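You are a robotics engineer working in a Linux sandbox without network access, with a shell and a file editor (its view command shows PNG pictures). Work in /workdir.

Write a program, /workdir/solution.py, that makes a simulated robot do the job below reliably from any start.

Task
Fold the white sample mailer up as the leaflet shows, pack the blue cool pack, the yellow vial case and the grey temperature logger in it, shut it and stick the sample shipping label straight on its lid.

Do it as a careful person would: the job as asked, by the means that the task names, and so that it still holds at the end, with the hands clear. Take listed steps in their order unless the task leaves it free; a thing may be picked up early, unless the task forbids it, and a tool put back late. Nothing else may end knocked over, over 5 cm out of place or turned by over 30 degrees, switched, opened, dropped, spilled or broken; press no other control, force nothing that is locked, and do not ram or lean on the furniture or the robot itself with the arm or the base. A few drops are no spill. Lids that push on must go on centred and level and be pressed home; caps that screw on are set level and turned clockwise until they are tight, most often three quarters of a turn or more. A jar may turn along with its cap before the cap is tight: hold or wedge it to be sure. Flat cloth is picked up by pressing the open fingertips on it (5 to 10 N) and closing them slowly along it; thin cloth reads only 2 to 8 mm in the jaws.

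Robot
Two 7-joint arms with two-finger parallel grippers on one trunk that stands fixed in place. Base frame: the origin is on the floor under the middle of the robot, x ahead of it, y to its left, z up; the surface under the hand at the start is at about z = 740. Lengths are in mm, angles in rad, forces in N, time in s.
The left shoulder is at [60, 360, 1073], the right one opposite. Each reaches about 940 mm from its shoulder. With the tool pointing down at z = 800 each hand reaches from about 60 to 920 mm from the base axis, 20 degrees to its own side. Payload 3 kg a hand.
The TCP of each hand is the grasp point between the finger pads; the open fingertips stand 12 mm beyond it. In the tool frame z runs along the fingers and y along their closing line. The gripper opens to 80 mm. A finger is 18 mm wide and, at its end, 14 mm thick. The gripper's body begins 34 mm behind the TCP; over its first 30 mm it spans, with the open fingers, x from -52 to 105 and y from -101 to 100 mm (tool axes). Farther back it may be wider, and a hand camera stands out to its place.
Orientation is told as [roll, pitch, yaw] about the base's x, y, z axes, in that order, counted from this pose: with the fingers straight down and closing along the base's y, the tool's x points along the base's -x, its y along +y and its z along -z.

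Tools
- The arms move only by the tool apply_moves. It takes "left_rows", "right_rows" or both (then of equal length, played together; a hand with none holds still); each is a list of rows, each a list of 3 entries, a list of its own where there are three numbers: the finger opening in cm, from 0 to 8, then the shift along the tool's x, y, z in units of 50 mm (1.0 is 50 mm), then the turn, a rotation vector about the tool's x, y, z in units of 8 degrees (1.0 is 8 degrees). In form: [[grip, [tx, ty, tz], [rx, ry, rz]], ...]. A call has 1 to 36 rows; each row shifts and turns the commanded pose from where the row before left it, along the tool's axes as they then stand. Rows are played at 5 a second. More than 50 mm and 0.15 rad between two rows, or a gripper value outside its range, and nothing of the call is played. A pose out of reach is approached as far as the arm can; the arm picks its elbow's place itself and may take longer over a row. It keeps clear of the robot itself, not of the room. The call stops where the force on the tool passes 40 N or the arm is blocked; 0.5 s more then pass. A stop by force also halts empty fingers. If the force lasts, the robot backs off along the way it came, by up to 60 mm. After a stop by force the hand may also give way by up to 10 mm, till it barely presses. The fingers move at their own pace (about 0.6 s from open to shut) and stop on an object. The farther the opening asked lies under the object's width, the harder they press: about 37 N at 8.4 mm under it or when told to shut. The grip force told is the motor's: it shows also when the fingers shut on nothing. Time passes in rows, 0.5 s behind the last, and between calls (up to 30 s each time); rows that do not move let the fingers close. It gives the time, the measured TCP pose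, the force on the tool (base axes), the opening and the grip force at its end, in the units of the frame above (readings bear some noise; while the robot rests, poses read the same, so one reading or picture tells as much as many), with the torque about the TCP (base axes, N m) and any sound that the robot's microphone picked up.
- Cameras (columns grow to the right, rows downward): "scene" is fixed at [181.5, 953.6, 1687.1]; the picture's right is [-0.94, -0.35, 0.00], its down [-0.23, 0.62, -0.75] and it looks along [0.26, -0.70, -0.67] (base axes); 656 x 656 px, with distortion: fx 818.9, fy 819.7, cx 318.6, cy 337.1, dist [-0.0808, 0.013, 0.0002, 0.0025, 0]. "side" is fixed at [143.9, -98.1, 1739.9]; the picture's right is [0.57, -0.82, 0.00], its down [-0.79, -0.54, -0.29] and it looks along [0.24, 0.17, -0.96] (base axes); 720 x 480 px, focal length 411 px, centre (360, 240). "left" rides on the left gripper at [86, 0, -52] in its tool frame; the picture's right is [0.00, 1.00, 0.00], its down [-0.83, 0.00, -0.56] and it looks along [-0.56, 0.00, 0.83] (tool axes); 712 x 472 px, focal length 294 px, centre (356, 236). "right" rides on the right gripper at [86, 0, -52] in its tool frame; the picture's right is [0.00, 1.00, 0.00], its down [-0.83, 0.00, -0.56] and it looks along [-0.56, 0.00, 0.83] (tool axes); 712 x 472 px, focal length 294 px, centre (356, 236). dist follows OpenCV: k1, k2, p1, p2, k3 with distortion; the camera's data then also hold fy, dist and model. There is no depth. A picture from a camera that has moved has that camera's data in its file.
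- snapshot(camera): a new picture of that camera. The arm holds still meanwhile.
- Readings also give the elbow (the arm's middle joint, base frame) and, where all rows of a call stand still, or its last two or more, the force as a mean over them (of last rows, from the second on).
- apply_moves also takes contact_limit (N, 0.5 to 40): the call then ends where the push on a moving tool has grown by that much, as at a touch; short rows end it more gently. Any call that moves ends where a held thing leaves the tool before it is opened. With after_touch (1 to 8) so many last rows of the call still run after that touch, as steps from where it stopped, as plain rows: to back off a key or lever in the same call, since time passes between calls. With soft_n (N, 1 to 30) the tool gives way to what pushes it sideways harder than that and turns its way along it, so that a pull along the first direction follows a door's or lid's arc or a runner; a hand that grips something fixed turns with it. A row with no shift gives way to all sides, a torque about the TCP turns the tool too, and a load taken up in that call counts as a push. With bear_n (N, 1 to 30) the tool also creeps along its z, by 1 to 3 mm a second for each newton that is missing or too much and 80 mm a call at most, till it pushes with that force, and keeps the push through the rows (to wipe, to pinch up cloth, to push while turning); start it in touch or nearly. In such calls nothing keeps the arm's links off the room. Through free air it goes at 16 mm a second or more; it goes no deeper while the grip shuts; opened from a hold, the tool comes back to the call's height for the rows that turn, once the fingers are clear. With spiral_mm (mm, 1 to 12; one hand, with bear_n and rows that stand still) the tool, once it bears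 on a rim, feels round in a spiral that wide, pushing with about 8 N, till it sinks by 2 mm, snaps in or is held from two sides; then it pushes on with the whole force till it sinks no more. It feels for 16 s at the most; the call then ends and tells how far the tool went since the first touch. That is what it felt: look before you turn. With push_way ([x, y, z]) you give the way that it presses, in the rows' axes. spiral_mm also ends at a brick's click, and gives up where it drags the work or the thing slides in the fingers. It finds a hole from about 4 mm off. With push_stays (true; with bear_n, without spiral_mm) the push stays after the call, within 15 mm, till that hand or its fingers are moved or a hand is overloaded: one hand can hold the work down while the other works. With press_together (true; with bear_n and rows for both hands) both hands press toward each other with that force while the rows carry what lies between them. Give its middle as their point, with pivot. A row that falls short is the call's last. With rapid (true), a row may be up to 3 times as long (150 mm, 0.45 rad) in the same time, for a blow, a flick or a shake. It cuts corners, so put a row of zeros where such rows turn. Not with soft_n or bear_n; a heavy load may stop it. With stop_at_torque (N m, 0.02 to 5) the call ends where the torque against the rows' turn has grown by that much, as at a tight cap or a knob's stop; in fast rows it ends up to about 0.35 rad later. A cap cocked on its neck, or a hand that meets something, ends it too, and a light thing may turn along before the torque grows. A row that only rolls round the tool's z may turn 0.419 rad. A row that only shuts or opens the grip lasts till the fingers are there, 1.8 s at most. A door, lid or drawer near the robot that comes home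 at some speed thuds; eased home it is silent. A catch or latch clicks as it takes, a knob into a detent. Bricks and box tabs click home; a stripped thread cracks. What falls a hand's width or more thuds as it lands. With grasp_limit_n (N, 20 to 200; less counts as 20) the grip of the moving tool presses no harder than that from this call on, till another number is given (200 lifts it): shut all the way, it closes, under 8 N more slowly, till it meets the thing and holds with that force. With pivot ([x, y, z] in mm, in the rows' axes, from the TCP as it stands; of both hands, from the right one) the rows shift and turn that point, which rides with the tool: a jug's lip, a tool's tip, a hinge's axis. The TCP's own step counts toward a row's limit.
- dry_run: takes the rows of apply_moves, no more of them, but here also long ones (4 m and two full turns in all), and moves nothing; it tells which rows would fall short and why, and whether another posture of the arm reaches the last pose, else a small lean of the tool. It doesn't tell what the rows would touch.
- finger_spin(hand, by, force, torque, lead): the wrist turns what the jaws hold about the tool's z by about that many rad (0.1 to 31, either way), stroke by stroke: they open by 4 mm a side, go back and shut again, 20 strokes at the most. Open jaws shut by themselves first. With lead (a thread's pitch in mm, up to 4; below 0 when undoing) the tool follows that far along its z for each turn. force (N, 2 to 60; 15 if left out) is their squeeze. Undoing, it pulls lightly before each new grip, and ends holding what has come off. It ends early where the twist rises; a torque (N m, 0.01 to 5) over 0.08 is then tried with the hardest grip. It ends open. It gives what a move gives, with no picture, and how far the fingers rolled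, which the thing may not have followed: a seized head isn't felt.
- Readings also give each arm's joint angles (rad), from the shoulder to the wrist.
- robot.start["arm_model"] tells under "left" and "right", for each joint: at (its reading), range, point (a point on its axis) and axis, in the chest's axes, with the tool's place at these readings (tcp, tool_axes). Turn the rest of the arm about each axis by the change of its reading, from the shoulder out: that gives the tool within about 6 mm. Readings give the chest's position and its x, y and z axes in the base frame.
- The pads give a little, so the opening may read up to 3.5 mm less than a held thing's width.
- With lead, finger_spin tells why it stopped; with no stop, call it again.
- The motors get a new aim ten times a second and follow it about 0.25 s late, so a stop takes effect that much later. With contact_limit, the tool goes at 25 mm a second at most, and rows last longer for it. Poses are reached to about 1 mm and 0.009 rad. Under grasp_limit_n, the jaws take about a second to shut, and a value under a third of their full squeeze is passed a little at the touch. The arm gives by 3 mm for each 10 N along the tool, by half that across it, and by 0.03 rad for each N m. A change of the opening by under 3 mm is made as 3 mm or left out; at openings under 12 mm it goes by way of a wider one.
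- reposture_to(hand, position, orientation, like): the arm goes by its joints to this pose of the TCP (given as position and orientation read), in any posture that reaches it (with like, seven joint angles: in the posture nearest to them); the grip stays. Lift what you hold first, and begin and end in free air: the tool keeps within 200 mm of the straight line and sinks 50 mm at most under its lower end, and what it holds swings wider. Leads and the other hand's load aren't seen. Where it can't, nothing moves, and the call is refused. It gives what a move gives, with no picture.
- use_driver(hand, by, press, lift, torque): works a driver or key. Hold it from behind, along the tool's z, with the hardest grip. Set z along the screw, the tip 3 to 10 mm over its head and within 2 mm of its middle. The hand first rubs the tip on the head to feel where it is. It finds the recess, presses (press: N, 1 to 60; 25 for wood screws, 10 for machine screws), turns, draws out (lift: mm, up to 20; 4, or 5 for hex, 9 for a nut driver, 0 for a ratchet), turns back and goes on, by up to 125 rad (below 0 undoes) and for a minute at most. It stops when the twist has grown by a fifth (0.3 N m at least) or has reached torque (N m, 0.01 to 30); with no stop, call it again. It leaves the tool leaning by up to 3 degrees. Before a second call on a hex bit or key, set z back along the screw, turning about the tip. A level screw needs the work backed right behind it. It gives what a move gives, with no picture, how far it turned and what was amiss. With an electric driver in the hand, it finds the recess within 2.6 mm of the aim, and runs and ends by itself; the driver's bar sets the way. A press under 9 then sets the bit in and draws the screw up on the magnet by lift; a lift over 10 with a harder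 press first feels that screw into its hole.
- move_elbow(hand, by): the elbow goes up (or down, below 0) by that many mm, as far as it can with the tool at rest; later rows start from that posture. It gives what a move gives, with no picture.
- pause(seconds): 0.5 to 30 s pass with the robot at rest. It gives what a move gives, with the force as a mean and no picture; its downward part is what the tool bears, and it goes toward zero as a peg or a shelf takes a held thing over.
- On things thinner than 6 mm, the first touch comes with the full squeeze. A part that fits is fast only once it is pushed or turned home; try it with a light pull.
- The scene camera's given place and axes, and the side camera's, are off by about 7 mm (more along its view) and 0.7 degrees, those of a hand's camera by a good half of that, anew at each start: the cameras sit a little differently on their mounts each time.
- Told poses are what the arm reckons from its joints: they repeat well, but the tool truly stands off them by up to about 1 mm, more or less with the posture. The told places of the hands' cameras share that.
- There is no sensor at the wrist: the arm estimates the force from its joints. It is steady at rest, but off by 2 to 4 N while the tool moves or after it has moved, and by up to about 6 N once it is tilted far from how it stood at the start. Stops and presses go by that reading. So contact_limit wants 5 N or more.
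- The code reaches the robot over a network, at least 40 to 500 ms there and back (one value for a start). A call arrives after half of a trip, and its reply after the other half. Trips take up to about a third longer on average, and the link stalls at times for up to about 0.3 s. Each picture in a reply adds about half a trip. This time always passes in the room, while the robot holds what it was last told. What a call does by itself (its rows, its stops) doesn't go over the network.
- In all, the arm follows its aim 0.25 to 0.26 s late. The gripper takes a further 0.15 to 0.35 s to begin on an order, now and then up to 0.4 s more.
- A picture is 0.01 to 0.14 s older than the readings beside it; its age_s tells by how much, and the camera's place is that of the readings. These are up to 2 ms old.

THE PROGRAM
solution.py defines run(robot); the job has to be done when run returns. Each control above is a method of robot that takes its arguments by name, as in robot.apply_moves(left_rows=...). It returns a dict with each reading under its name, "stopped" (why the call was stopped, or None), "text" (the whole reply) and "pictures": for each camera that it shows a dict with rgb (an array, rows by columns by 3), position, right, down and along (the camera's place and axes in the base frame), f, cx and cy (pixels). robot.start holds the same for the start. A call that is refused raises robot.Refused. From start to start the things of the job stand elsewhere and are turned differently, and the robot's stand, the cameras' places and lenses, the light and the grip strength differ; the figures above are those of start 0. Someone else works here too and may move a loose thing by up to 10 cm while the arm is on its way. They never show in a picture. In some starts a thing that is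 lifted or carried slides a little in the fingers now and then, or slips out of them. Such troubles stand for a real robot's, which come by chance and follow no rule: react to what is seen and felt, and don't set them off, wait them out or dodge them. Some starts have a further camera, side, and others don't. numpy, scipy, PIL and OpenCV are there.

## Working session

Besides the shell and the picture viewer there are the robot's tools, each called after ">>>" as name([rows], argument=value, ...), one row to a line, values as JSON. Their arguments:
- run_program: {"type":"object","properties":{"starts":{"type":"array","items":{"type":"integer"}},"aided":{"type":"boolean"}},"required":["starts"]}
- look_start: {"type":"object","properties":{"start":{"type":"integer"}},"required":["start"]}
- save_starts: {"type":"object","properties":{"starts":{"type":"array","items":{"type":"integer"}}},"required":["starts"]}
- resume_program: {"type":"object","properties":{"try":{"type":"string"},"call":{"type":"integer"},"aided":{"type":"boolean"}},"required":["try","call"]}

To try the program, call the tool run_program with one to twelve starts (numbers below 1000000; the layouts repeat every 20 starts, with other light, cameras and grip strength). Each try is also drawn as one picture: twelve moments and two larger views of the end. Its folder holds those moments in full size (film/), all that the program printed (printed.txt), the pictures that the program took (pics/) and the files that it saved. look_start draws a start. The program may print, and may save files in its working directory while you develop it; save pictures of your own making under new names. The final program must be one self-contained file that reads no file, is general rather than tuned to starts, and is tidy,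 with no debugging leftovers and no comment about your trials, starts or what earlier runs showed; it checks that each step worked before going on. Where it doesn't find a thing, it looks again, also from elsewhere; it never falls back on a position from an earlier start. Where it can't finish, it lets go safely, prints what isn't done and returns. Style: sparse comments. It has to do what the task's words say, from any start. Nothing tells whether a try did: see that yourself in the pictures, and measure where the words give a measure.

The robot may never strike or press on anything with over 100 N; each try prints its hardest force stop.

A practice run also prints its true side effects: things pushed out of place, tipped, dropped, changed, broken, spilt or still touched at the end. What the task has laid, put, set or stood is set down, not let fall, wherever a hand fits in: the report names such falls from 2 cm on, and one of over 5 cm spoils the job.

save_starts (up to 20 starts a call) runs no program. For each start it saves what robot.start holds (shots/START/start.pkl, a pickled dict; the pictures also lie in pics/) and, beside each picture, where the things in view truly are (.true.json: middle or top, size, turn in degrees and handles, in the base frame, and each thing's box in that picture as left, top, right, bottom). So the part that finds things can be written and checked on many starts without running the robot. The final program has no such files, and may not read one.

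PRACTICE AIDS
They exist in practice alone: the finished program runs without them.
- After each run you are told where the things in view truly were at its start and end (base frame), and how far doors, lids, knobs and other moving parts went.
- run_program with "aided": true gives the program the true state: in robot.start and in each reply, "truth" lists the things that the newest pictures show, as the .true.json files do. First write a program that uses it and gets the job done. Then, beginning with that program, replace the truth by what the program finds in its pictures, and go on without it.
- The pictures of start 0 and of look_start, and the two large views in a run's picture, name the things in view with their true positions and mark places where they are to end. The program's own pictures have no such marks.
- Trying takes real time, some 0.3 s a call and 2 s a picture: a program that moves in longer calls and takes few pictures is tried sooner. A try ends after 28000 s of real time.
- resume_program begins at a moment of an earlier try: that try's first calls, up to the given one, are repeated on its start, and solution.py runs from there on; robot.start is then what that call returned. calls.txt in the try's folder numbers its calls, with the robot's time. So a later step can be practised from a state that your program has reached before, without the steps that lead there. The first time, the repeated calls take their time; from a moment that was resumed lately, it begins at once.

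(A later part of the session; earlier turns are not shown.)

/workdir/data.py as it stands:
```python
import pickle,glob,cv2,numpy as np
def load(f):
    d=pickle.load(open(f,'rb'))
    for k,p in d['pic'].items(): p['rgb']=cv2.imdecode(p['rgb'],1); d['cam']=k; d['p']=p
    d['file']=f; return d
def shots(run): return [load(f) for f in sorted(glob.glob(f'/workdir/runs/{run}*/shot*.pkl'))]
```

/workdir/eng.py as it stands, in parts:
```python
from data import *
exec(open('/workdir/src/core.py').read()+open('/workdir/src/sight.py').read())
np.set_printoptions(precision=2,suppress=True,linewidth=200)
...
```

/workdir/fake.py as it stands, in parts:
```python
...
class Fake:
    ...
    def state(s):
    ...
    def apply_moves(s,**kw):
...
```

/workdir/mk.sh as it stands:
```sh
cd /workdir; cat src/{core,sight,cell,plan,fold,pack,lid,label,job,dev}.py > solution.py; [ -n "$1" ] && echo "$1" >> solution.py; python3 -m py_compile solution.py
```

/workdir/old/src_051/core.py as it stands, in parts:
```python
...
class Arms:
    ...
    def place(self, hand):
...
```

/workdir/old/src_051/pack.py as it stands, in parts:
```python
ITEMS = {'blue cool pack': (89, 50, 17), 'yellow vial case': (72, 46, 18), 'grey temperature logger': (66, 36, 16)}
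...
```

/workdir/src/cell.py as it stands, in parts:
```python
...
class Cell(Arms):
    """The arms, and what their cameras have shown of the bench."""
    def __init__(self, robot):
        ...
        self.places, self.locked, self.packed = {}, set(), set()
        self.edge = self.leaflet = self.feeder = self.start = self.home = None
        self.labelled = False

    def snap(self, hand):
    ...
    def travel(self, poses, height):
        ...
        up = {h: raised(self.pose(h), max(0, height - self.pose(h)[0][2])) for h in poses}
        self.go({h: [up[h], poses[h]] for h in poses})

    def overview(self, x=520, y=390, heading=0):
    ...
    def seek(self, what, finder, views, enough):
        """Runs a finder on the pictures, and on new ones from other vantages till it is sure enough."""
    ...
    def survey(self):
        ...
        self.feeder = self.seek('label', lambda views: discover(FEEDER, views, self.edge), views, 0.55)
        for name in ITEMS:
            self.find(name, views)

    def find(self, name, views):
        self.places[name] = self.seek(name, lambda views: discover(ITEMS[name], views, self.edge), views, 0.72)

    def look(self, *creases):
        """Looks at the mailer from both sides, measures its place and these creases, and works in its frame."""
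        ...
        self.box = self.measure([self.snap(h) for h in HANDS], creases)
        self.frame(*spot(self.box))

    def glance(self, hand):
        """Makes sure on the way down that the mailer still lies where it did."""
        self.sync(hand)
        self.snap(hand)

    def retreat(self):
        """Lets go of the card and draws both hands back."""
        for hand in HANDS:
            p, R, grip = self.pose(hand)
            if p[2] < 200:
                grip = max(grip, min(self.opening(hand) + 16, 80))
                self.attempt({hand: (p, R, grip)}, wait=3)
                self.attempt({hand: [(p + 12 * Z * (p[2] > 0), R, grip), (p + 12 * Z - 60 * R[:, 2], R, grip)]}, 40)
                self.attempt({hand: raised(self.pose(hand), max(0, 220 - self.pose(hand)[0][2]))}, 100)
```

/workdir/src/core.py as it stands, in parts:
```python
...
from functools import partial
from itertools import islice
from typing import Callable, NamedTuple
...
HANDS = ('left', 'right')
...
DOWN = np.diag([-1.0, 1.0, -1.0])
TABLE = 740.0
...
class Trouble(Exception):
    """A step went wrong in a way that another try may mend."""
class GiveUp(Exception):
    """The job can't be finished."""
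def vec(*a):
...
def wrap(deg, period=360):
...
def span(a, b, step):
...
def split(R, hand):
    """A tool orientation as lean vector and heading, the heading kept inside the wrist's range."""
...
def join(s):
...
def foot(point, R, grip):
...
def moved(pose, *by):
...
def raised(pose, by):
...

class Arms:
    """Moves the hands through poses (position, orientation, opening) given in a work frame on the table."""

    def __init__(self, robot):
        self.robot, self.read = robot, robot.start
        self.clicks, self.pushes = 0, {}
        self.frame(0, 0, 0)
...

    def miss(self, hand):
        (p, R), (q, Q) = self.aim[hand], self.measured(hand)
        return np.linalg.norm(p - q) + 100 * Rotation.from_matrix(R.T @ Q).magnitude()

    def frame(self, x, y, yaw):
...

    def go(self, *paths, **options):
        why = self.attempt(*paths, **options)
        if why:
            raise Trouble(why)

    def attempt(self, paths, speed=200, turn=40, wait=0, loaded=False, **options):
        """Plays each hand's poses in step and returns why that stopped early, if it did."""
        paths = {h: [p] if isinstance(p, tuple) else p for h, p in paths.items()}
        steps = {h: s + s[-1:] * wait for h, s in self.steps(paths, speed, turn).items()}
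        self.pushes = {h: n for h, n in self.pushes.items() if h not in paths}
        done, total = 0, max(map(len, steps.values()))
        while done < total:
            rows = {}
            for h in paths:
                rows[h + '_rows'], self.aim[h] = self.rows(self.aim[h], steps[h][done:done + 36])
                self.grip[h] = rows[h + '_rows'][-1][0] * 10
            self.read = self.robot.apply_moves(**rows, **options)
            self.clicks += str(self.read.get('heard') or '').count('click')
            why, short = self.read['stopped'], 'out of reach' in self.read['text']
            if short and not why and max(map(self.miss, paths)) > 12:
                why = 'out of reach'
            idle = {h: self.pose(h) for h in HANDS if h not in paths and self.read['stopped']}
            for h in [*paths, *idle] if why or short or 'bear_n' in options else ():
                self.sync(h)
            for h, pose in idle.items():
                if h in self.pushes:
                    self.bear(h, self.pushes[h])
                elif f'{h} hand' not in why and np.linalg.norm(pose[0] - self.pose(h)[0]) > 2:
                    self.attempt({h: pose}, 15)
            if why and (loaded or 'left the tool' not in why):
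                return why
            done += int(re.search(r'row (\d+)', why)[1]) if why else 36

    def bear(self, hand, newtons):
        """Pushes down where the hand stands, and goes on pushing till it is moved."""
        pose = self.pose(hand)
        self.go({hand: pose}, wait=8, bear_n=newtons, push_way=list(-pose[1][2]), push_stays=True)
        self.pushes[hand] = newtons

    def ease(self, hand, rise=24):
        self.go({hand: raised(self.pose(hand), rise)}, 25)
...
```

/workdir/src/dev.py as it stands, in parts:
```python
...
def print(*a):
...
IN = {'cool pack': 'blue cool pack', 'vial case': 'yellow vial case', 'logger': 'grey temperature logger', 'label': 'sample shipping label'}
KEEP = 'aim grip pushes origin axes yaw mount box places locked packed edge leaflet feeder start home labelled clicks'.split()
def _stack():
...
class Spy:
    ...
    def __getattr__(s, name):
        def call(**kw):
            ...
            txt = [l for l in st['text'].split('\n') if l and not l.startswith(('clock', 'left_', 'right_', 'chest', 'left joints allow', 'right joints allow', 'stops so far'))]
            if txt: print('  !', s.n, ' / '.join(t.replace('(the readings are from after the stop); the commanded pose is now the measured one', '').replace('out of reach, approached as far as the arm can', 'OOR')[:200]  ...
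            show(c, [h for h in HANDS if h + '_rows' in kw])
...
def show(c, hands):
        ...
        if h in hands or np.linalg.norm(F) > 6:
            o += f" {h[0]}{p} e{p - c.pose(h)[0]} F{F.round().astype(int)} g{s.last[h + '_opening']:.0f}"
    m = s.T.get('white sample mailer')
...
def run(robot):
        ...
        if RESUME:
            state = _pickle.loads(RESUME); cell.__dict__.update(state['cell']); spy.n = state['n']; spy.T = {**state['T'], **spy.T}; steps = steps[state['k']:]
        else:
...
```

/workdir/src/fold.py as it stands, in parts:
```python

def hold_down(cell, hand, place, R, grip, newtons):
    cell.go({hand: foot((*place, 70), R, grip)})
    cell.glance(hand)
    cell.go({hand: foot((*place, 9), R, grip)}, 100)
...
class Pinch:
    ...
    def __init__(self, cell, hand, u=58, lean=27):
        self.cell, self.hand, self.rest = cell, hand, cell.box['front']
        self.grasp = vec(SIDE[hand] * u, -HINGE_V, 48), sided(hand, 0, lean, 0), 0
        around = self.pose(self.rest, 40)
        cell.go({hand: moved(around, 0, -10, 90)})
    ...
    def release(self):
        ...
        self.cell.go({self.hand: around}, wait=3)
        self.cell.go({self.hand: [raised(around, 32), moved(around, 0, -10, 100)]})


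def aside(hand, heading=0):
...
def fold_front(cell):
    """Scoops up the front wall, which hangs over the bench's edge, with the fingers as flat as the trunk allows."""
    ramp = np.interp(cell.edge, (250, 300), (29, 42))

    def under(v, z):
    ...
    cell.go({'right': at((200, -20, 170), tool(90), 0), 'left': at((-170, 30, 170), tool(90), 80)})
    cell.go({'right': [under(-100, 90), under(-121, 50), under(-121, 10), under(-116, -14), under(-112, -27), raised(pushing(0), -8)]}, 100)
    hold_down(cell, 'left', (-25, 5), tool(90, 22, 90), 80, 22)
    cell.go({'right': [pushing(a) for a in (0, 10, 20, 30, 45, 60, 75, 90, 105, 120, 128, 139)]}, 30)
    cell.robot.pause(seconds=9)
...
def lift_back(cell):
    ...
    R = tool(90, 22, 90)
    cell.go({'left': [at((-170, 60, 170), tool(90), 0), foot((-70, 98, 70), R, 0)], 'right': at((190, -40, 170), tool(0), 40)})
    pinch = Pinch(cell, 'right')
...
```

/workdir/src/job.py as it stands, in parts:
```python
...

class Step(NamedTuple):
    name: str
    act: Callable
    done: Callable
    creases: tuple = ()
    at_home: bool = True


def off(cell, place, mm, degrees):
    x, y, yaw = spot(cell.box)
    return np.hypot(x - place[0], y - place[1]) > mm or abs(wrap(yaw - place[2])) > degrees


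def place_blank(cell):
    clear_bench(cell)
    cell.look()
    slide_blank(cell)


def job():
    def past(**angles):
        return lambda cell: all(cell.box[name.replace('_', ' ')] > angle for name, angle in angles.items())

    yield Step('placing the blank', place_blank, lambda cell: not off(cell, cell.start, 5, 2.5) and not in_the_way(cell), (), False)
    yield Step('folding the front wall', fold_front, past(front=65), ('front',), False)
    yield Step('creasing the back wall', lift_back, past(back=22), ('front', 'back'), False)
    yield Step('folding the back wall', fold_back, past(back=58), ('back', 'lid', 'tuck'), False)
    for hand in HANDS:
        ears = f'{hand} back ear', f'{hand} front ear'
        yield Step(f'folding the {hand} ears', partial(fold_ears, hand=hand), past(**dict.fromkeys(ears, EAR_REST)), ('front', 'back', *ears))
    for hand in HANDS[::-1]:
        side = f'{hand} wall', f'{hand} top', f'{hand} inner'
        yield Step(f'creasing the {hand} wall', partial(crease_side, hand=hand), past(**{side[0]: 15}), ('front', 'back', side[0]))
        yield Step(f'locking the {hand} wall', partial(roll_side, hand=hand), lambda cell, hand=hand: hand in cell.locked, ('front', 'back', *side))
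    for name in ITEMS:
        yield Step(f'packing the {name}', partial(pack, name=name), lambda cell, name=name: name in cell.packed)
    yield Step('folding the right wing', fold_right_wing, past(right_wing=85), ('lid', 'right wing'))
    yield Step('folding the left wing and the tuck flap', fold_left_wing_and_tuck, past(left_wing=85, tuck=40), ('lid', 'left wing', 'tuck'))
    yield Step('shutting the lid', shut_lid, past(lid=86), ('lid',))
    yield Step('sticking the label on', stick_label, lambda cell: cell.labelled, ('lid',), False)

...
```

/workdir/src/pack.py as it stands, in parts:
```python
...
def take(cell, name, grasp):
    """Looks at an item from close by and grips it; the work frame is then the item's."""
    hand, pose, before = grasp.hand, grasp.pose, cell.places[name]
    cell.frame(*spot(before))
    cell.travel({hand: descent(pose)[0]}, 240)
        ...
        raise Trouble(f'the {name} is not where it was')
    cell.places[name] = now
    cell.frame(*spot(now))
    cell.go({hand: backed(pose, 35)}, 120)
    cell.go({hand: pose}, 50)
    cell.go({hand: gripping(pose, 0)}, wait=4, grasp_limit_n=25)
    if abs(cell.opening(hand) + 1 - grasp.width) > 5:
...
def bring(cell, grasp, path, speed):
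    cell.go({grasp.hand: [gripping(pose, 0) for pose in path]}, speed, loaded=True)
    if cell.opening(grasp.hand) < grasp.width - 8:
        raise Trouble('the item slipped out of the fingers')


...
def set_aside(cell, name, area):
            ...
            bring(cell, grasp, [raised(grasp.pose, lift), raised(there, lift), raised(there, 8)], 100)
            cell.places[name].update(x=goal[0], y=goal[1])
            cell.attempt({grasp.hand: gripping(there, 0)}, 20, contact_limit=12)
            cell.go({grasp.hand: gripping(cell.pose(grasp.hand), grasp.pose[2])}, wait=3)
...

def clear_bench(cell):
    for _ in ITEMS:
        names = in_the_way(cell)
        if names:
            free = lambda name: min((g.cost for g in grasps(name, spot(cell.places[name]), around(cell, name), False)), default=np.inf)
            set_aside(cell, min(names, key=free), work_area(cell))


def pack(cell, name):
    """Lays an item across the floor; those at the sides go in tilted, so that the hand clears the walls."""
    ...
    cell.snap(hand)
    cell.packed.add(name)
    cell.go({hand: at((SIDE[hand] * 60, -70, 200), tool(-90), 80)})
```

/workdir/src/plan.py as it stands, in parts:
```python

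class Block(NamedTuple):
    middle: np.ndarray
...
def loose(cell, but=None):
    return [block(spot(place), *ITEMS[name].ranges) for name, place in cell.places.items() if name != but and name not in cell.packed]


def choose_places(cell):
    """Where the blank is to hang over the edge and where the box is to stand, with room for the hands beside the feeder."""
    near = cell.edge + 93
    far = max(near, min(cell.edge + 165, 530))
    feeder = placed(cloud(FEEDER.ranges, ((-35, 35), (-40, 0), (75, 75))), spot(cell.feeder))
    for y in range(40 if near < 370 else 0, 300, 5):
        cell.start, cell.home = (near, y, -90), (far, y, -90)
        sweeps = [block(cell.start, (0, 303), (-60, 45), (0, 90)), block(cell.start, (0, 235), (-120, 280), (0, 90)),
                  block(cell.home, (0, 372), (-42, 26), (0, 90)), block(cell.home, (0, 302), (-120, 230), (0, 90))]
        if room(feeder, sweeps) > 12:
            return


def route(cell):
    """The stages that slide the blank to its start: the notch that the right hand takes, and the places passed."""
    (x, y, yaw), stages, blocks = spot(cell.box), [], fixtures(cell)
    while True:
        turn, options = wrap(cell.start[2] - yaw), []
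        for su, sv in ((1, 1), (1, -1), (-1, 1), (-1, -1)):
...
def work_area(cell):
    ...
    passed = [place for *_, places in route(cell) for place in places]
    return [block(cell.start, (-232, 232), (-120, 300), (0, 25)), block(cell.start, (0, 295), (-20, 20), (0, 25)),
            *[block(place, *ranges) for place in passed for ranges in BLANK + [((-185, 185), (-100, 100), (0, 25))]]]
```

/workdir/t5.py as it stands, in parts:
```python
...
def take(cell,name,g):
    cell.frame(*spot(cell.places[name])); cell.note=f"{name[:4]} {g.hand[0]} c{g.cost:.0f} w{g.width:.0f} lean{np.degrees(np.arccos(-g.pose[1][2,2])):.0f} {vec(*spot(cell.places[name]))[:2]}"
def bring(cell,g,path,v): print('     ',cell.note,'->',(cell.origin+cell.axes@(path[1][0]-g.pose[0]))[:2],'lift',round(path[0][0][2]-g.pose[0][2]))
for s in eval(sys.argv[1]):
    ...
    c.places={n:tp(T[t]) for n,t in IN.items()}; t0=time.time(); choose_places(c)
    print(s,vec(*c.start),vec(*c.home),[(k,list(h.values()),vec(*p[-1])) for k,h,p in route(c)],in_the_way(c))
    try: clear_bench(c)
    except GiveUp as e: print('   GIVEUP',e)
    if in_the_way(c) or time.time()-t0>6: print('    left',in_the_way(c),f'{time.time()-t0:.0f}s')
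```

>>> resume_program(try="055_start11", call=71, aided=true)

```text
start 11: the program ran to its end; ended at 142 s after 13 calls; force stops 0; side effects: wm box is still touched; wm box front is still touched; picture: runs/057_start11/film.png
truly, at the start (base frame, mm): white sample mailer middle [461.0, -40.0, 741.0], turned -95.0 degrees; blue cool pack middle [453.0, 276.0, 748.0], turned -2.0 degrees; white sample mailer inside top [465.0, -40.0, 743.0], turned -95.0 degrees; yellow vial case middle [680.0, 150.0, 749.0], turned -160.0 degrees; grey temperature logger middle [466.0, -414.0, 748.0], turned 57.0 degrees; sample shipping label middle [649.0, -354.0, 815.0], turned -106.0 degrees; white sample mailer left back ear middle [553.0, 68.0, 741.0], turned to 0.0 degrees (shut 90.0, open 0.0); white sample mailer left lid wing middle [639.0, 50.0, 741.0], turned to 0.0 degrees (shut 90.0, open 0.0); white sample mailer left inner wall middle [475.0, 146.0, 741.0], turned to 0.0 degrees (shut 90.0, open 0.0); white sample mailer left wall top middle [473.0, 115.0, 741.0], turned to 0.0 degrees (shut 90.0, open 0.0); white sample mailer left outer wall middle [470.0, 82.0, 741.0], turned to -0.0 degrees (shut 90.0, open 0.0); label feeder middle [690.0, -366.0, 777.0], turned -106.0 degrees; white sample mailer right inner wall middle [446.0, -226.0, 741.0], turned to 0.0 degrees (shut 90.0, open 0.0); white sample mailer right wall top middle [448.0, -194.0, 741.0], turned to 0.0 degrees (shut 90.0, open 0.0); white sample mailer right back ear middle [535.0, -161.0, 741.0], turned to 0.0 degrees (shut 90.0, open 0.0); white sample mailer lid middle [630.0, -53.0, 741.0], turned to -0.0 degrees (shut 90.0, open 0.0)
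truly, at the end (base frame, mm): white sample mailer middle [449.0, 23.0, 741.0], turned -90.0 degrees; blue cool pack middle [459.0, 320.0, 748.0], turned -2.0 degrees; white sample mailer inside top [453.0, 23.0, 743.0], turned -90.0 degrees; yellow vial case middle [677.0, 320.0, 749.0], turned -159.0 degrees; grey temperature logger middle [466.0, -414.0, 748.0], turned 57.0 degrees; sample shipping label middle [649.0, -354.0, 815.0], turned -106.0 degrees; white sample mailer front wall middle [376.0, 23.0, 765.0], turned to 54.7 degrees (shut 90.0, open 0.0); white sample mailer back wall middle [534.0, 23.0, 742.0], turned to 0.0 degrees (shut 90.0, open 0.0); white sample mailer right front ear middle [377.0, -92.0, 764.0], turned to 0.0 degrees (shut 90.0, open 0.0); white sample mailer left outer wall middle [448.0, 146.0, 742.0], turned to 0.0 degrees (shut 90.0, open 0.0); white sample mailer left back ear middle [533.0, 138.0, 742.0], turned to 0.0 degrees (shut 90.0, open 0.0); white sample mailer left front ear middle [376.0, 138.0, 764.0], turned to 0.0 degrees (shut 90.0, open 0.0); white sample mailer right outer wall middle [449.0, -99.0, 742.0], turned to 0.0 degrees (shut 90.0, open 0.0); white sample mailer left wall top middle [448.0, 178.0, 742.0], turned to 0.0 degrees (shut 90.0, open 0.0); white sample mailer lid middle [618.0, 24.0, 742.0], turned to -0.0 degrees (shut 90.0, open 0.0); white sample mailer right wall top middle [449.0, -132.0, 742.0], turned to 0.0 degrees (shut 90.0, open 0.0)
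truly, parts that move: white sample mailer left back ear turns from 90 (shut) to 0 (open) degrees: 0 at the start, 0 to 0 on the way, 0 at the end; white sample mailer left lid wing turns from 90 (shut) to 0 (open) degrees: 0 at the start, 0 to 0 on the way, 0 at the end; white sample mailer left inner wall turns from 90 (shut) to 0 (open) degrees: 0 at the start, 0 to 0 on the way, 0 at the end; white sample mailer left wall top turns from 90 (shut) to 0 (open) degrees: 0 at the start, 0 to 0 on the way, 0 at the end; white sample mailer left outer wall turns from 90 (shut) to 0 (open) degrees: -0 at the start, -0 to -0 on the way, 0 at the end; white sample mailer right inner wall turns from 90 (shut) to 0 (open) degrees: 0 at the start, 0 to 0 on the way, 0 at the end; white sample mailer right wall top turns from 90 (shut) to 0 (open) degrees: 0 at the start, 0 to 0 on the way, 0 at the end; white sample mailer right back ear turns from 90 (shut) to 0 (open) degrees: 0 at the start, 0 to 0 on the way, 0 at the end
GIVEUP folding the front wall end
```

```bash
cd /workdir && ./lg.sh 057 78-120 "fw bw"
```

```text
[78 bear:223] l[-24.8 21.3 16.8] F[-3 -4 22] g80 | box [0 1 1] y0 t0
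[79 fold_front:1417] l[-24.7 21.5 16.9] F[-3 -4 22] g80 r[44.4 -118.4 -12] F[3 1 -1] g0 | box [0 1 1] y0 t0
[80 fold_front:1417] l[-24.5 21.9 16.8] F[-2 -3 21] g80 r[44.9 -118.3 -2.7] F[3 1 -3] g0 | box [1 2 1] y0 t0 fw=7
[81 fold_front:1417] l[-24.2 22.5 16.8] F[-2 -3 23] g80 r[44.9 -116.4 6.6] F[3 -2 -4] g0 | box [1 2 1] y0 t0 fw=15
[82 fold_front:1417] l[-24 23.3 16.8] F[0 -1 22] g80 r[44.9 -112.4 16] F[5 -3 -4] g0 | box [1 3 2] y0 t0 fw=24
[83 fold_front:1417] l[-24 23.4 16.8] F[-1 -1 21] g80 r[45.3 -104.9 28.5] F[7 -8 0] g0 | box [1 4 1] y0 t0 fw=39
[84 fold_front:1417] l[-24 23.5 16.8] F[-1 0 21] g80 r[44.7 -93.1 39.3] F[4 -7 3] g0 | box [1 4 1] y0 t0 fw=55
GIVEUP folding the front wall end
```

```bash
cd /workdir && ./lg.sh 055_start0 176-190 "row"; python3 - <<'EOF'
import sys; sys.path.insert(0,'/workdir')
from data import *
np.set_printoptions(precision=2,suppress=True,linewidth=200)
for d in shots('055_start0')[-22:]:
    print(d['file'][-8:-4],d['cam'][0],d['stack'][0][:6],d['step'][:16],np.array(d['read']['left_joint angles']),np.array(d['read']['left_elbow']).round())
import pickle
m=pickle.load(open('shots/0/start.pkl','rb'))['arm_model']
for h in ('left','right'): print([np.round(j['range'],2).tolist() for j in m[h]['joints']] if 'joints' in m[h] else m[h].keys())
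EOF
```

```text
[176 crease_side:885] r[379.2 -20 272.8] F[-1 -3 1] g80 | box [0 0 1] y0 t0
[177 __init__:758] l[-58 -77.1 136.5] F[0 0 2] g43 | box [0 0 1] y0 t0
[179 __init__:760] l[-57.1 -67.7 46.8] F[-3 -1 0] g40 | box [0 0 1] y0 t0
[180 __init__:761] l[-57.1 -67.7 47] F[-3 -1 1] g3 | box [0 0 2] y0 t0
[181 crease_side:891] l[9.8 -56.4 158.4] F[0 -1 -3] g3 | box [7 1 84] y1 t53
[182 crease_side:892] | box [7 1 84] y1 t53
[183 crease_side:893] l[-56.7 -56.2 50.3] F[2 -2 9] g3 | box [4 1 7] y0 t3
[184 release:773] l[-56.7 -67.5 47.9] F[1 -1 4] g3 | box [4 -1 4] y-1 t2
[185 release:774] l[-57.3 -67 47.2] F[0 -2 0] g30 | box [4 -0 1] y-1 t0
[186 release:775] l[-57.5 -77.6 146.5] F[-1 0 1] g30 | box [4 -0 1] y-1 t0
 ! 187 left hand OOR: row 13 (row 13: joint 5, 6 at its end (1 is at the shoulder); short by 10 mm and 0.035 rad)
[187 look:597] l[-124.5 -30.9 207.6] F[-1 -1 2] g80 r[157.2 -20.9 216.8] F[0 0 2] g80 | box [4 -0 1] y-1 t0
GIVEUP creasing the right wall out of reach
0062 r glance placing the blan [ 0.29  0.4   0.03  2.13 -0.38  0.56 -0.9 ] [ 250.  302. 1332.]
0071 l look placing the blan [ 0.98 -0.65 -0.96  2.93 -0.44  0.5  -0.75] [  31.  526. 1353.]
0072 r look placing the blan [ 0.98 -0.65 -0.96  2.93 -0.44  0.5  -0.75] [  31.  526. 1353.]
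0076 l glance folding the fron [ 2.4  -0.73 -1.98  2.38 -0.64  0.96 -2.21] [ 285.  465. 1285.]
0085 l look folding the fron [ 0.99 -0.64 -0.96  2.92 -0.4   0.5  -0.81] [  34.  522. 1355.]
0086 r look folding the fron [ 0.99 -0.64 -0.96  2.92 -0.4   0.5  -0.81] [  34.  522. 1355.]
0089 r glance creasing the bac [ 2.41 -0.81 -2.06  2.15 -0.66  1.09 -2.34] [ 299.  477. 1262.]
0104 l look creasing the bac [ 0.87 -0.57 -0.78  2.94 -0.19  0.47 -0.91] [  26.  490. 1371.]
0105 r look creasing the bac [ 0.87 -0.57 -0.78  2.94 -0.19  0.47 -0.91] [  26.  490. 1371.]
0108 r glance folding the back [ 0.46 -0.33 -0.51  2.66 -0.23  0.79  0.14] [  48.  411. 1395.]
0119 l look folding the back [ 0.84 -0.56 -0.74  2.94 -0.13  0.46 -0.96] [  25.  482. 1374.]
0120 r look folding the back [ 0.84 -0.56 -0.74  2.94 -0.13  0.46 -0.96] [  25.  482. 1374.]
0123 r glance folding the left [ 0.51 -0.67 -0.69  2.88 -0.54  0.89 -1.27] [ -41.  477. 1360.]
0132 l look folding the left [ 0.84 -0.55 -0.74  2.94 -0.15  0.47 -0.94] [  26.  483. 1374.]
0133 r look folding the left [ 0.84 -0.55 -0.74  2.94 -0.15  0.47 -0.94] [  26.  483. 1374.]
0136 r glance folding the left [ 0.7  -0.44 -0.82  2.7  -0.45  0.81 -1.32] [  35.  460. 1383.]
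0153 l look folding the left [ 0.84 -0.38 -0.69  2.81  0.14  0.46 -1.16] [  59.  439. 1390.]
0154 r look folding the left [ 0.84 -0.38 -0.69  2.81  0.14  0.46 -1.16] [  59.  439. 1390.]
0157 l glance folding the righ [ 1.8  -0.43 -1.4   2.99  0.4  -0.16 -1.69] [ 166.  459. 1366.]
0174 l look folding the righ [ 0.81 -0.38 -0.66  2.82  0.18  0.46 -1.2 ] [  59.  435. 1391.]
0175 r look folding the righ [ 0.81 -0.38 -0.66  2.82  0.18  0.46 -1.2 ] [  59.  435. 1391.]
0178 l glance creasing the rig [ 1.82 -0.45 -1.41  2.99  0.47 -0.17 -1.77] [ 170.  461. 1363.]
dict_keys(['at', 'range', 'point', 'axis', 'slides', 'tcp', 'tool_axes'])
dict_keys(['at', 'range', 'point', 'axis', 'slides', 'tcp', 'tool_axes'])
```

```bash
cd /workdir && python3 - <<'EOF'
import pickle,numpy as np
np.set_printoptions(precision=2,suppress=True,linewidth=200)
m=pickle.load(open('shots/0/start.pkl','rb'))['arm_model']
for h in ('left','right'): print(h,np.array(m[h]['range']).T); print(np.array(m[h]['at']))
print(np.array(m['left']['point']).round(),np.array(m['left']['axis']),m['left']['tcp'])
EOF
cat env.py | head -40
```

```text
left [[-2.86 -1.73 -2.86  0.1  -2.86 -0.58 -3.65]
 [ 2.86  1.73  2.86  3.04  2.86  3.12  2.08]]
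[ 0.17 -0.29  0.11  2.63  0.05  0.8   0.25]
right [[-2.86 -1.73 -2.86  0.1  -2.86 -0.58 -3.65]
 [ 2.86  1.73  2.86  3.04  2.86  3.12  2.08]]
[ 0.27  0.17  0.11  2.04 -0.02  0.92  0.38]
[[ 60. 360.   0.]
 [ 60. 360.   0.]
 [-30. 376. 303.]
 [ 46. 353. 326.]
 [368. 267. 118.]
 [368. 267. 118.]
 [453. 245.  11.]] [[ 0.    0.   -1.  ]
 [ 0.17  0.98  0.  ]
 [ 0.28 -0.05 -0.96]
 [ 0.28  0.96  0.03]
 [-0.69  0.18  0.7 ]
 [ 0.25  0.97 -0.  ]
 [ 0.    0.    1.  ]] [452.9, 245.3, -89.4]
# low envelope of the hands in the box frame, per step
import sys
from fitarm import *
G={}
exec(''.join(open(f'src/{f}.py').read() for f in ('core','sight','fold','lid'))+'\nEAR_REST=70',G)
globals().update({k:G[k] for k in ('Arms','span','vec','tool','at','sided','SIDE')})
def cloud(*boxes): return np.vstack([np.stack(np.meshgrid(*[span(a,b,12) for a,b in r]),-1).reshape(-1,3) for r in boxes])
PALM=cloud(((-30,30),(-100,100),(-112,-34)),((-52,-30),(-16,16),(-79,-45)),((30,106),(-12,12),(-80,-50)),((-55,55),(-55,55),(-270,-112)))
class R0:
    start={'left_position':[450,200,950],'right_position':[450,-200,950],'left_orientation':[0,0,0],'right_orientation':[0,0,0],'left_opening':80,'right_opening':80}
    def pause(s,**k): pass
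class C(Arms):
    def attempt(s,paths,speed=200,turn=40,**k):
        paths={h:[p] if isinstance(p,tuple) else p for h,p in paths.items()}
        for h,st in s.steps(paths,speed,turn).items():
            for p,R,g in st: s.pts.append(s.local(p+np.vstack([PALM,cloud(*[((-9,9),(k*g/2,k*(g/2+14)),(-34,12)) for k in (-1,1)])])@R.T))
            s.aim[h]=st[-1][:2]; s.grip[h]=st[-1][2]
        s.read=dict(left_opening=3,right_opening=3); s.clicks+=1
    def sync(s,h): pass
    glance=sync
c=C(R0()); c.frame(450,0,-90); c.locked=set()
c.box={'front':80,'back':35,'lid':20,**{f'{h} {w} ear':0 for h in HANDS for w in('front','back')}}
for code in ("fold_front(c)","lift_back(c)","fold_back(c)","carry(c,(450,0,-90))","fold_ears(c,'left')","fold_ears(c,'right')","crease_side(c,'right')","roll_side(c,'right')","crease_side(c,'left')","roll_side(c,'left')","c.box['back']=90;fold_right_wing(c)","fold_left_wing_and_tuck(c)","shut_lid(c)"):
    c.pts=[]; c.go({h:at((SIDE[h]*135,-50,200),sided(h,-35,20,-35),80) for h in HANDS}); c.pts=[]; exec(code,{**G,'c':c}); P=np.vstack(c.pts)
    print(code[-24:].ljust(25),end='')
    for z,s in ((82,1),(24,1),(24,-1)):
        Q=P[P[:,2]<z]; print(' |',*[f'{(s*Q[(Q[:,1]>a)&(Q[:,1]<=b)][:,0]).max(initial=0):4.0f}' for a,b in ((-300,-60),(-60,-10),(-10,40),(40,90),(90,140),(140,190),(190,400))],end='')
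    print()
```

```bash
cd /workdir && python3 - <<'EOF'
f=open('src/core.py').read()
a=f.index("    def go(self, *paths"); b=f.index("    def bear(self")
f=f[:a]+'''    def go(self, *paths, **options):
        why = self.attempt(*paths, **options)
        if why:
            raise Trouble(why)

    def attempt(self, paths, speed=200, turn=40, wait=0, loaded=False, **options):
        """Plays each hand's poses in step and returns why that stopped early, if it did."""
        paths = {h: [p] if isinstance(p, tuple) else p for h, p in paths.items()}
        steps = {h: s + s[-1:] * wait for h, s in self.steps(paths, speed, turn).items()}
        self.pushes = {h: n for h, n in self.pushes.items() if h not in paths}
        while any(steps.values()):
            rows = {}
            for h in paths:
                rows[h + '_rows'], self.aim[h] = self.rows(self.aim[h], steps[h][:36])
                self.grip[h] = rows[h + '_rows'][-1][0] * 10
            self.read = self.robot.apply_moves(**rows, **options)
            self.clicks += str(self.read.get('heard') or '').count('click')
            why, short = self.read['stopped'], 'out of reach' in self.read['text']
            row = re.search(r'row (\\d+)', why or '')
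            played = int(row[1]) if row else 36
            if short and not why and max(map(self.miss, paths)) > 12:
                why = 'out of reach'
            for h in paths:
                self.remember(h, steps[h][:played], speed >= 100)
                steps[h] = steps[h][played:]
                if why or short or 'bear_n' in options:
                    self.sync(h)
            for h in HANDS:
                if self.read['stopped'] and h not in paths:
                    self.restore(h, why)
            if why and (loaded or 'left the tool' not in why):
                return why

    def restore(self, hand, why):
        """A stop makes the idle hand slack too; it takes up its place or its push again."""
        pose = self.pose(hand)
        self.sync(hand)
        if hand in self.pushes:
            self.bear(hand, self.pushes[hand])
        elif f'{hand} hand' not in why and np.linalg.norm(pose[0] - self.pose(hand)[0]) > 2:
            self.attempt({hand: pose}, 15)

    def remember(self, hand, steps, free):
        """Keeps the way by which a hand came down from free air, without its loops."""
        trail = self.trails[hand]
        for p, R, grip in steps:
            near = [k for k, (q, Q, _) in enumerate(trail) if apart((p, R), (q, Q)) < 8]
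            if free and p[2] > TABLE + 135:
                trail[:] = [(p, R, grip)]
            elif near:
                q, Q, before = trail[near[0]]
                trail[near[0]:] = [(q, Q, max(grip, before))]
            else:
                trail.append((p, R, grip))

    def back_out(self, hand):
        for p, R, grip in self.trails[hand][::-1]:
            pose = self.local(p), self.axes.T @ R, max(grip, self.grip[hand])
            if self.attempt({hand: pose}, 60, wait=3 * (grip > self.grip[hand] + 8)):
                return False
        return True

    def untwist(self, hand, pose):
        """Takes the arm to a pose in free air by its joints, in a posture like the one it began with."""
        angles = Rotation.from_matrix(self.axes @ pose[1] @ DOWN).as_euler('xyz')
        try:
            self.read = self.robot.reposture_to(hand=hand, position=list(self.origin + self.axes @ pose[0]), orientation=list(angles),
                                                like=list(self.robot.start[hand + '_joint angles']))
        except self.robot.Refused as why:
            raise Trouble(str(why))
        self.sync(hand)

'''+f[b:]
f=f.replace("""    def miss(self, hand):
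        (p, R), (q, Q) = self.aim[hand], self.measured(hand)
        return np.linalg.norm(p - q) + 100 * Rotation.from_matrix(R.T @ Q).magnitude()
""","""    def miss(self, hand):
        return apart(self.aim[hand], self.measured(hand))
""")
f=f.replace("""class Arms:""","""def apart(a, b):
    return np.linalg.norm(a[0] - b[0]) + 70 * np.linalg.norm(a[1] - b[1])


class Arms:""")
f=f.replace("self.clicks, self.pushes = 0, {}","self.clicks, self.pushes, self.trails = 0, {}, {h: [] for h in HANDS}")
open('src/core.py','w').write(f)

f=open('src/cell.py').read()
f=f.replace("""        self.go({h: [up[h], poses[h]] for h in poses})
""","""        if self.attempt({h: [up[h], poses[h]] for h in poses}):
            for h in poses:
                self.attempt({h: raised(self.pose(h), max(0, 320 - self.pose(h)[0][2]))})
                self.untwist(h, raised(poses[h], max(0, 320 - poses[h][0][2])))
            self.go(poses)
""")
a=f.index("    def retreat(self):"); b=f.index("class Block") if "class Block" in f else len(f)
f=f[:a]+'''    def retreat(self):
        """Draws both hands back by the way they came, the one that holds the card last, or else straight up."""
        for hand in sorted(HANDS, key=lambda h: h in self.pushes or h == self.holder):
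            if not self.back_out(hand):
                p, R, _ = self.pose(hand)
                grip = min(self.opening(hand) + 16, 80)
                self.attempt({hand: (p, R, grip)}, wait=3)
                self.attempt({hand: (p - 60 * R[:, 2], R, grip)}, 40)
            self.attempt({hand: raised(self.pose(hand), max(0, 200 - self.pose(hand)[0][2]))}, 100)
        self.holder = None
'''+f[b:]
f=f.replace("self.edge = self.leaflet = self.feeder = self.start = self.home = None","self.edge = self.leaflet = self.feeder = self.start = self.home = self.holder = None")
f=f.replace("""        for name in ITEMS:
            self.find(name, views)

    def find(self, name, views):
        self.places[name] = self.seek(name, lambda views: discover(ITEMS[name], views, self.edge), views, 0.72)
""","""        self.find_items(views)

    def find_items(self, views=None):
        views = views or self.overview()
        for name in ITEMS:
            if name not in self.places:
                self.places[name] = self.seek(name, lambda views: discover(ITEMS[name], views, self.edge), views, 0.72)
""")
open('src/cell.py','w').write(f)

f=open('src/plan.py').read()
a=f.index("def choose_places"); b=f.index("def route(")
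f=f[:a]+'''def choose_places(cell):
    """Where the blank is to hang over the edge and where the box is to stand, with room for the hands beside the feeder."""
    feeder = placed(cloud(FEEDER.ranges, ((-35, 35), (-40, 0), (75, 75))), spot(cell.feeder))

    def beside(x, y, *sweeps):
        return next(p for p in ((x, b, -90) for b in count(y, 5)) if room(feeder, [block(p, *s, (0, 90)) for s in sweeps]) > 12)

    def unease(place):
        x, y, _ = place
        return max(0, 560 - np.hypot(x - 60, y - 360)) + max(0, np.hypot(x - 60, y + 360) - 660) + 0.1 * abs(x - near)

    near = cell.edge + 93
    cell.start = beside(near, 40 if near < 370 else 0, ((0, 303), (-60, 45)), ((0, 235), (-120, 280)))
    depths = np.arange(near, max(near, min(cell.leaflet['x'] - 230, 560)) + 1, 10)
    cell.home = min((beside(x, -20, ((0, 372), (-42, 26)), ((0, 302), (-120, 230))) for x in depths), key=unease)


'''+f[b:]
f=f.replace("""block(cell.start, (0, 295), (-20, 20), (0, 25)),
""","""block(cell.start, (0, 295), (-20, 20), (0, 25)),
            block(cell.home, (-240, 240), (-90, 120), (0, 25)),
""")
open('src/plan.py','w').write(f)
f=open('src/core.py').read().replace("from itertools import islice","from itertools import count, islice"); open('src/core.py','w').write(f)

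f=open('src/fold.py').read()
f=f.replace("foot((-70, 98,","foot((-80, 98,")
f=f.replace("""        self.cell, self.hand, self.rest = cell, hand, cell.box['front']
""","""        self.cell, self.hand, self.rest = cell, hand, cell.box['front']
        cell.holder = hand
""")
f=f.replace("""    cell.go({'right': [under(-100, 90), under(-121, 50), under(-121, 10), under(-116, -14), under(-112, -27), raised(pushing(0), -8)]}, 100)
""","""    if first:
        cell.go({'right': [under(-121, 90), moved(pushing(first), 0, -20, 0)]}, 100)
    else:
        cell.go({'right': [under(-100, 90), under(-121, 50), under(-121, 10), under(-116, -14), under(-112, -27), raised(pushing(0), -8)]}, 100)
""")
f=f.replace("""[pushing(a) for a in (0, 10, 20, 30, 45, 60, 75, 90, 105, 120, 128, 139)]}, 30)""","""[pushing(a) for a in span(first, 139, 12)]}, 25)""")
f=f.replace("""    ramp = np.interp(cell.edge, (250, 300), (29, 42))
""","""    ramp, first = np.interp(cell.edge, (250, 300), (29, 42)), 27 * (cell.box['front'] > FRONT_RAISED)
""")
f=f.replace("\n\ndef hold_down(","\n\nFRONT_RAISED, EAR_REST = 35, 68\n\n\ndef hold_down(",1)
open('src/fold.py','w').write(f)

f=open('src/pack.py').read()
f=f.replace("""    hand, pose, before = grasp.hand, grasp.pose, cell.places[name]
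""","""    hand, pose, before = grasp.hand, grasp.pose, cell.places.pop(name)
""")
f=f.replace("""    cell.places[name] = now
    cell.frame(*spot(now))""","""    cell.frame(*spot(now))""")
f=f.replace("""    cell.go({hand: pose}, 50)
""","""    cell.go({hand: pose}, 25, contact_limit=12)
""")
f=f.replace("""    cell.go({grasp.hand: [gripping(pose, 0) for pose in path]}, speed, loaded=True)
    if cell.opening(grasp.hand) < grasp.width - 8:
        raise Trouble('the item slipped out of the fingers')
""","""    why = cell.attempt({grasp.hand: [gripping(pose, 0) for pose in path]}, speed, loaded=True)
    if 'left the tool' in (why or '') or cell.opening(grasp.hand) < grasp.width - 8:
        cell.trails[grasp.hand].clear()
        why = 'the item slipped out of the fingers'
    if why:
        raise Trouble(why)
""")
f=f.replace("""            cell.places[name].update(x=goal[0], y=goal[1])
""","""            cell.places[name] = dict(x=goal[0], y=goal[1], yaw=cell.yaw)
""")
a=f.index("def clear_bench"); b=f.index("def pack(")
f=f[:a]+'''def clear_bench(cell):
    def effort(name):
        return min((g.cost for g in grasps(name, spot(cell.places[name]), around(cell, name), False)), default=np.inf)

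    set_aside(cell, min(in_the_way(cell), key=effort), work_area(cell))


'''+f[b:]
f=f.replace("""    cell.packed.add(name)
""","""    cell.packed.add(name)
""")
open('src/pack.py','w').write(f)

f=open('src/plan.py').read()
f=f.replace("if name != but and name not in cell.packed]","if name != but]")
open('src/plan.py','w').write(f)
f=open('src/cell.py').read()
f=f.replace("            if name not in self.places:\n","            if name not in {*self.places, *self.packed}:\n")
open('src/cell.py','w').write(f)

open('src/job.py','w').write('''

class Step(NamedTuple):
    name: str
    act: Callable
    done: Callable
    needs: tuple = ()
    creases: tuple = None
    tries: int = 4


def near(cell, place, mm, degrees):
    x, y, yaw = spot(cell.box)
    return np.hypot(x - place[0], y - place[1]) < mm and abs(wrap(yaw - place[2])) < degrees


def past(*creases, **angles):
    return lambda cell: all(cell.box[name.replace('_', ' ')] > angle for name, angle in angles.items())


def job():
    """The steps in the leaflet's order; what a step needs is made sure of before each try of it."""
    def at_place(which):
        return Step('moving the mailer', lambda cell: carry(cell, getattr(cell, which)), lambda cell: near(cell, getattr(cell, which), 15, 6), (), ('front',))

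    found = Step('finding the items', Cell.find_items, lambda cell: len(cell.places) + len(cell.packed) == len(ITEMS))
    cleared = Step('clearing the bench', clear_bench, lambda cell: len(cell.places) == len(ITEMS) and not in_the_way(cell), (found,), None, 9)
    seen = Step('looking at the blank', Cell.look, lambda cell: cell.looking)
    laid = Step('placing the blank', slide_blank, lambda cell: cell.box['front'] > FRONT_RAISED or near(cell, cell.start, 4, 2), (cleared, seen), (), 6)
    at_start, at_home = at_place('start'), at_place('home')
    yield cleared
    yield Step('folding the front wall', fold_front, past(front=65), (seen, laid), ('front',))
    yield Step('creasing the back wall', lift_back, past(back=22), (at_start,), ('front', 'back'))
    yield Step('folding the back wall', fold_back, past(back=58), (at_start,), ('back', 'lid', 'tuck'))
    for hand in HANDS:
        ears = f'{hand} back ear', f'{hand} front ear'
        yield Step(f'folding the {hand} ears', partial(fold_ears, hand=hand), past(**dict.fromkeys(ears, EAR_REST)), (at_home,), ('front', 'back', *ears))
    for hand in HANDS[::-1]:
        side = f'{hand} wall', f'{hand} top', f'{hand} inner'
        yield Step(f'creasing the {hand} wall', partial(crease_side, hand=hand), past(**{side[0]: 15}), (at_home,), ('front', 'back', side[0]))
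        yield Step(f'locking the {hand} wall', partial(roll_side, hand=hand), lambda cell, hand=hand: hand in cell.locked, (at_home,), ('front', 'back', *side))
    for name in ITEMS:
        yield Step(f'packing the {name}', partial(pack, name=name), lambda cell, name=name: name in cell.packed, (at_home, found), ())
    yield Step('folding the right wing', fold_right_wing, past(right_wing=85), (at_home,), ('lid', 'right wing'))
    yield Step('folding the left wing and the tuck flap', fold_left_wing_and_tuck, past(left_wing=85, tuck=40), (at_home,), ('lid', 'left wing', 'tuck'))
    yield Step('shutting the lid', shut_lid, past(lid=86), (at_home,), ('lid',))
    yield Step('sticking the label on', stick_label, lambda cell: cell.labelled, (), ('lid',))


def achieve(cell, step):
    for _ in range(step.tries):
        if step.done(cell):
            return
        for need in step.needs:
            achieve(cell, need)
        try:
            if not step.done(cell):
                step.act(cell)
        except Trouble as why:
            print(f'{step.name}: {why}')
            cell.retreat()
        if step.creases is not None:
            cell.look(*step.creases)
    if not step.done(cell):
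        raise GiveUp(f'{step.name} failed {step.tries} times')
'''.replace("def past(*creases, **angles)","def past(**angles)"))
f=open('src/cell.py').read()
f=f.replace("        self.labelled = False\n","        self.labelled, self.seen = False, None\n")
f=f.replace("""        self.frame(*spot(self.box))

    def glance""","""        self.frame(*spot(self.box))
        self.seen = self.read

    @property
    def looking(self):
        return self.seen is self.read

    def glance""")
open('src/cell.py','w').write(f)
f=open('src/dev.py').read()
f=f.replace("labelled clicks'","labelled clicks trails holder'")
f=f.replace("""            o += f" {h[0]}{p} e""","""            q = vec(*s.last[h + '_joint angles']); mg = np.minimum(q - (-2.86, -1.73, -2.86, .1, -2.86, -.58, -3.65), (2.86, 1.73, 2.86, 3.04, 2.86, 3.12, 2.08) - q)
            if mg.min() < 0.12: o += f" J{h[0]}{mg.argmin() + 1}:{mg.min():.2f}"
            o += f" {h[0]}{p} e""")
f=f.replace("steps = steps[state['k']:]","steps = steps[state['k']:]; cell.seen = cell.read")
open('src/dev.py','w').write(f)
f=open('t5.py').read()
f=f.replace("    cell.frame(*spot(cell.places[name])); cell.note","    cell.frame(*spot(cell.places[name])); cell.note").replace("    try: clear_bench(c)\n","    try:\n        for _ in range(5):\n            if in_the_way(c): clear_bench(c)\n").replace("def bring(cell,g,path,v): print","def bring(cell,g,path,v): len(sys.argv)>2 and print").replace("[(k,list(h.values()),vec(*p[-1])) for k,h,p in route(c)]","len(route(c)),round(np.hypot(c.home[0]-60,c.home[1]-360)),round(np.hypot(c.home[0]-60,c.home[1]+360))")
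open('t5.py','w').write(f)
EOF
bash mk.sh; timeout 500 python3 t5.py "range(20)" 2>&1 | cut -c1-200
```

```text
0 [393.  40. -90.] [473. 120. -90.] 2 478 633 ['cool pack', 'vial case', 'logger']
1 [543.   0. -90.] [543.   5. -90.] 1 599 605 ['vial case']
2 [443.   0. -90.] [513.  40. -90.] 1 555 604 ['cool pack']
3 [543.   0. -90.] [543.  65. -90.] 1 566 643 ['cool pack', 'vial case']
4 [493. 110. -90.] [553. 180. -90.] 1 525 731 ['cool pack', 'vial case', 'logger']
5 [393.   0. -90.] [513.  80. -90.] 1 533 632 ['cool pack', 'vial case']
6 [493.   0. -90.] [493.   5. -90.] 1 560 566 ['cool pack', 'vial case', 'logger']
7 [343.  40. -90.] [463.  75. -90.] 1 494 593 ['cool pack', 'vial case', 'logger']
8 [493.   0. -90.] [503.  15. -90.] 1 561 580 ['cool pack', 'vial case', 'logger']
9 [493.   0. -90.] [533.  50. -90.] 1 566 626 ['cool pack', 'vial case']
10 [393.  30. -90.] [513. 125. -90.] 1 510 664 ['cool pack', 'vial case']
11 [443.   0. -90.] [513.  20. -90.] 1 566 591 ['cool pack', 'vial case']
12 [343.  65. -90.] [443. 160. -90.] 1 432 646 ['cool pack', 'vial case']
13 [443.   0. -90.] [533.  60. -90.] 1 560 633 ['cool pack', 'vial case']
14 [393.   0. -90.] [513.  45. -90.] 1 552 608 ['cool pack', 'vial case']
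15 [493.   0. -90.] [543.  70. -90.] 1 563 647 ['cool pack', 'vial case']
16 [493.   0. -90.] [493. -20. -90.] 2 576 551 ['cool pack', 'vial case', 'logger']
17 [393.  25. -90.] [513. 115. -90.] 1 515 656 ['vial case']
18 [493.  55. -90.] [553. 120. -90.] 1 548 688 ['cool pack', 'vial case']
19 [443.   0. -90.] [493.   0. -90.] 1 563 563 ['cool pack', 'vial case']
```

```bash
cd /workdir && python3 - <<'EOF'
f=open('src/fold.py').read()
f=f.replace("""moved(around, 0, -10, 100)]})
""","""moved(around, 0, -10, 100)]})
        self.cell.holder = None
""")
open('src/fold.py','w').write(f)
EOF
cat > sum.sh <<'EOF'
# usage: sum.sh RUN : one short digest per start
cd /workdir; for d in runs/$1*; do echo "== $d"; python3 - $d/log.txt "$2" <<'PY'
import sys,re
out='';J={}
for l in open(sys.argv[1]):
    l=re.sub(r' +',' ',l.rstrip()).replace('[ ','[').replace(' ]',']')
    if l.startswith('['):
        for m in re.finditer(r'J(\w\d):(-?[\d.]+)',l):
            if float(m[2])<0.04: J.setdefault(re.search(r' (\w+):\d+\]',l)[1][:8]+'.'+m[1],1)
        continue
    if l.startswith('STEP'): out+=f" |{l.split()[1]}:"
    elif l.startswith(' ='): out+=' '+','.join(re.findall(r'=(-?\d+)',l))
    elif l.startswith(' #'): out+='\n'+l[:170]+'\n' if sys.argv[2] else ''
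    elif l.startswith('SURVEY'): out+=re.sub(r'(\.\d)\d+',r'\1',l[:l.index('mount')])
    else: out+='\n  '+l.replace(' (the readings are from after the stop); the commanded pose is now the measured one','').replace('the force on the tool passed its limit','force')[:130]+'\n'
print(re.sub(r'\n+','\n',out).rstrip(), *J)
PY
done
EOF
bash mk.sh
```

```text
(no output)
```

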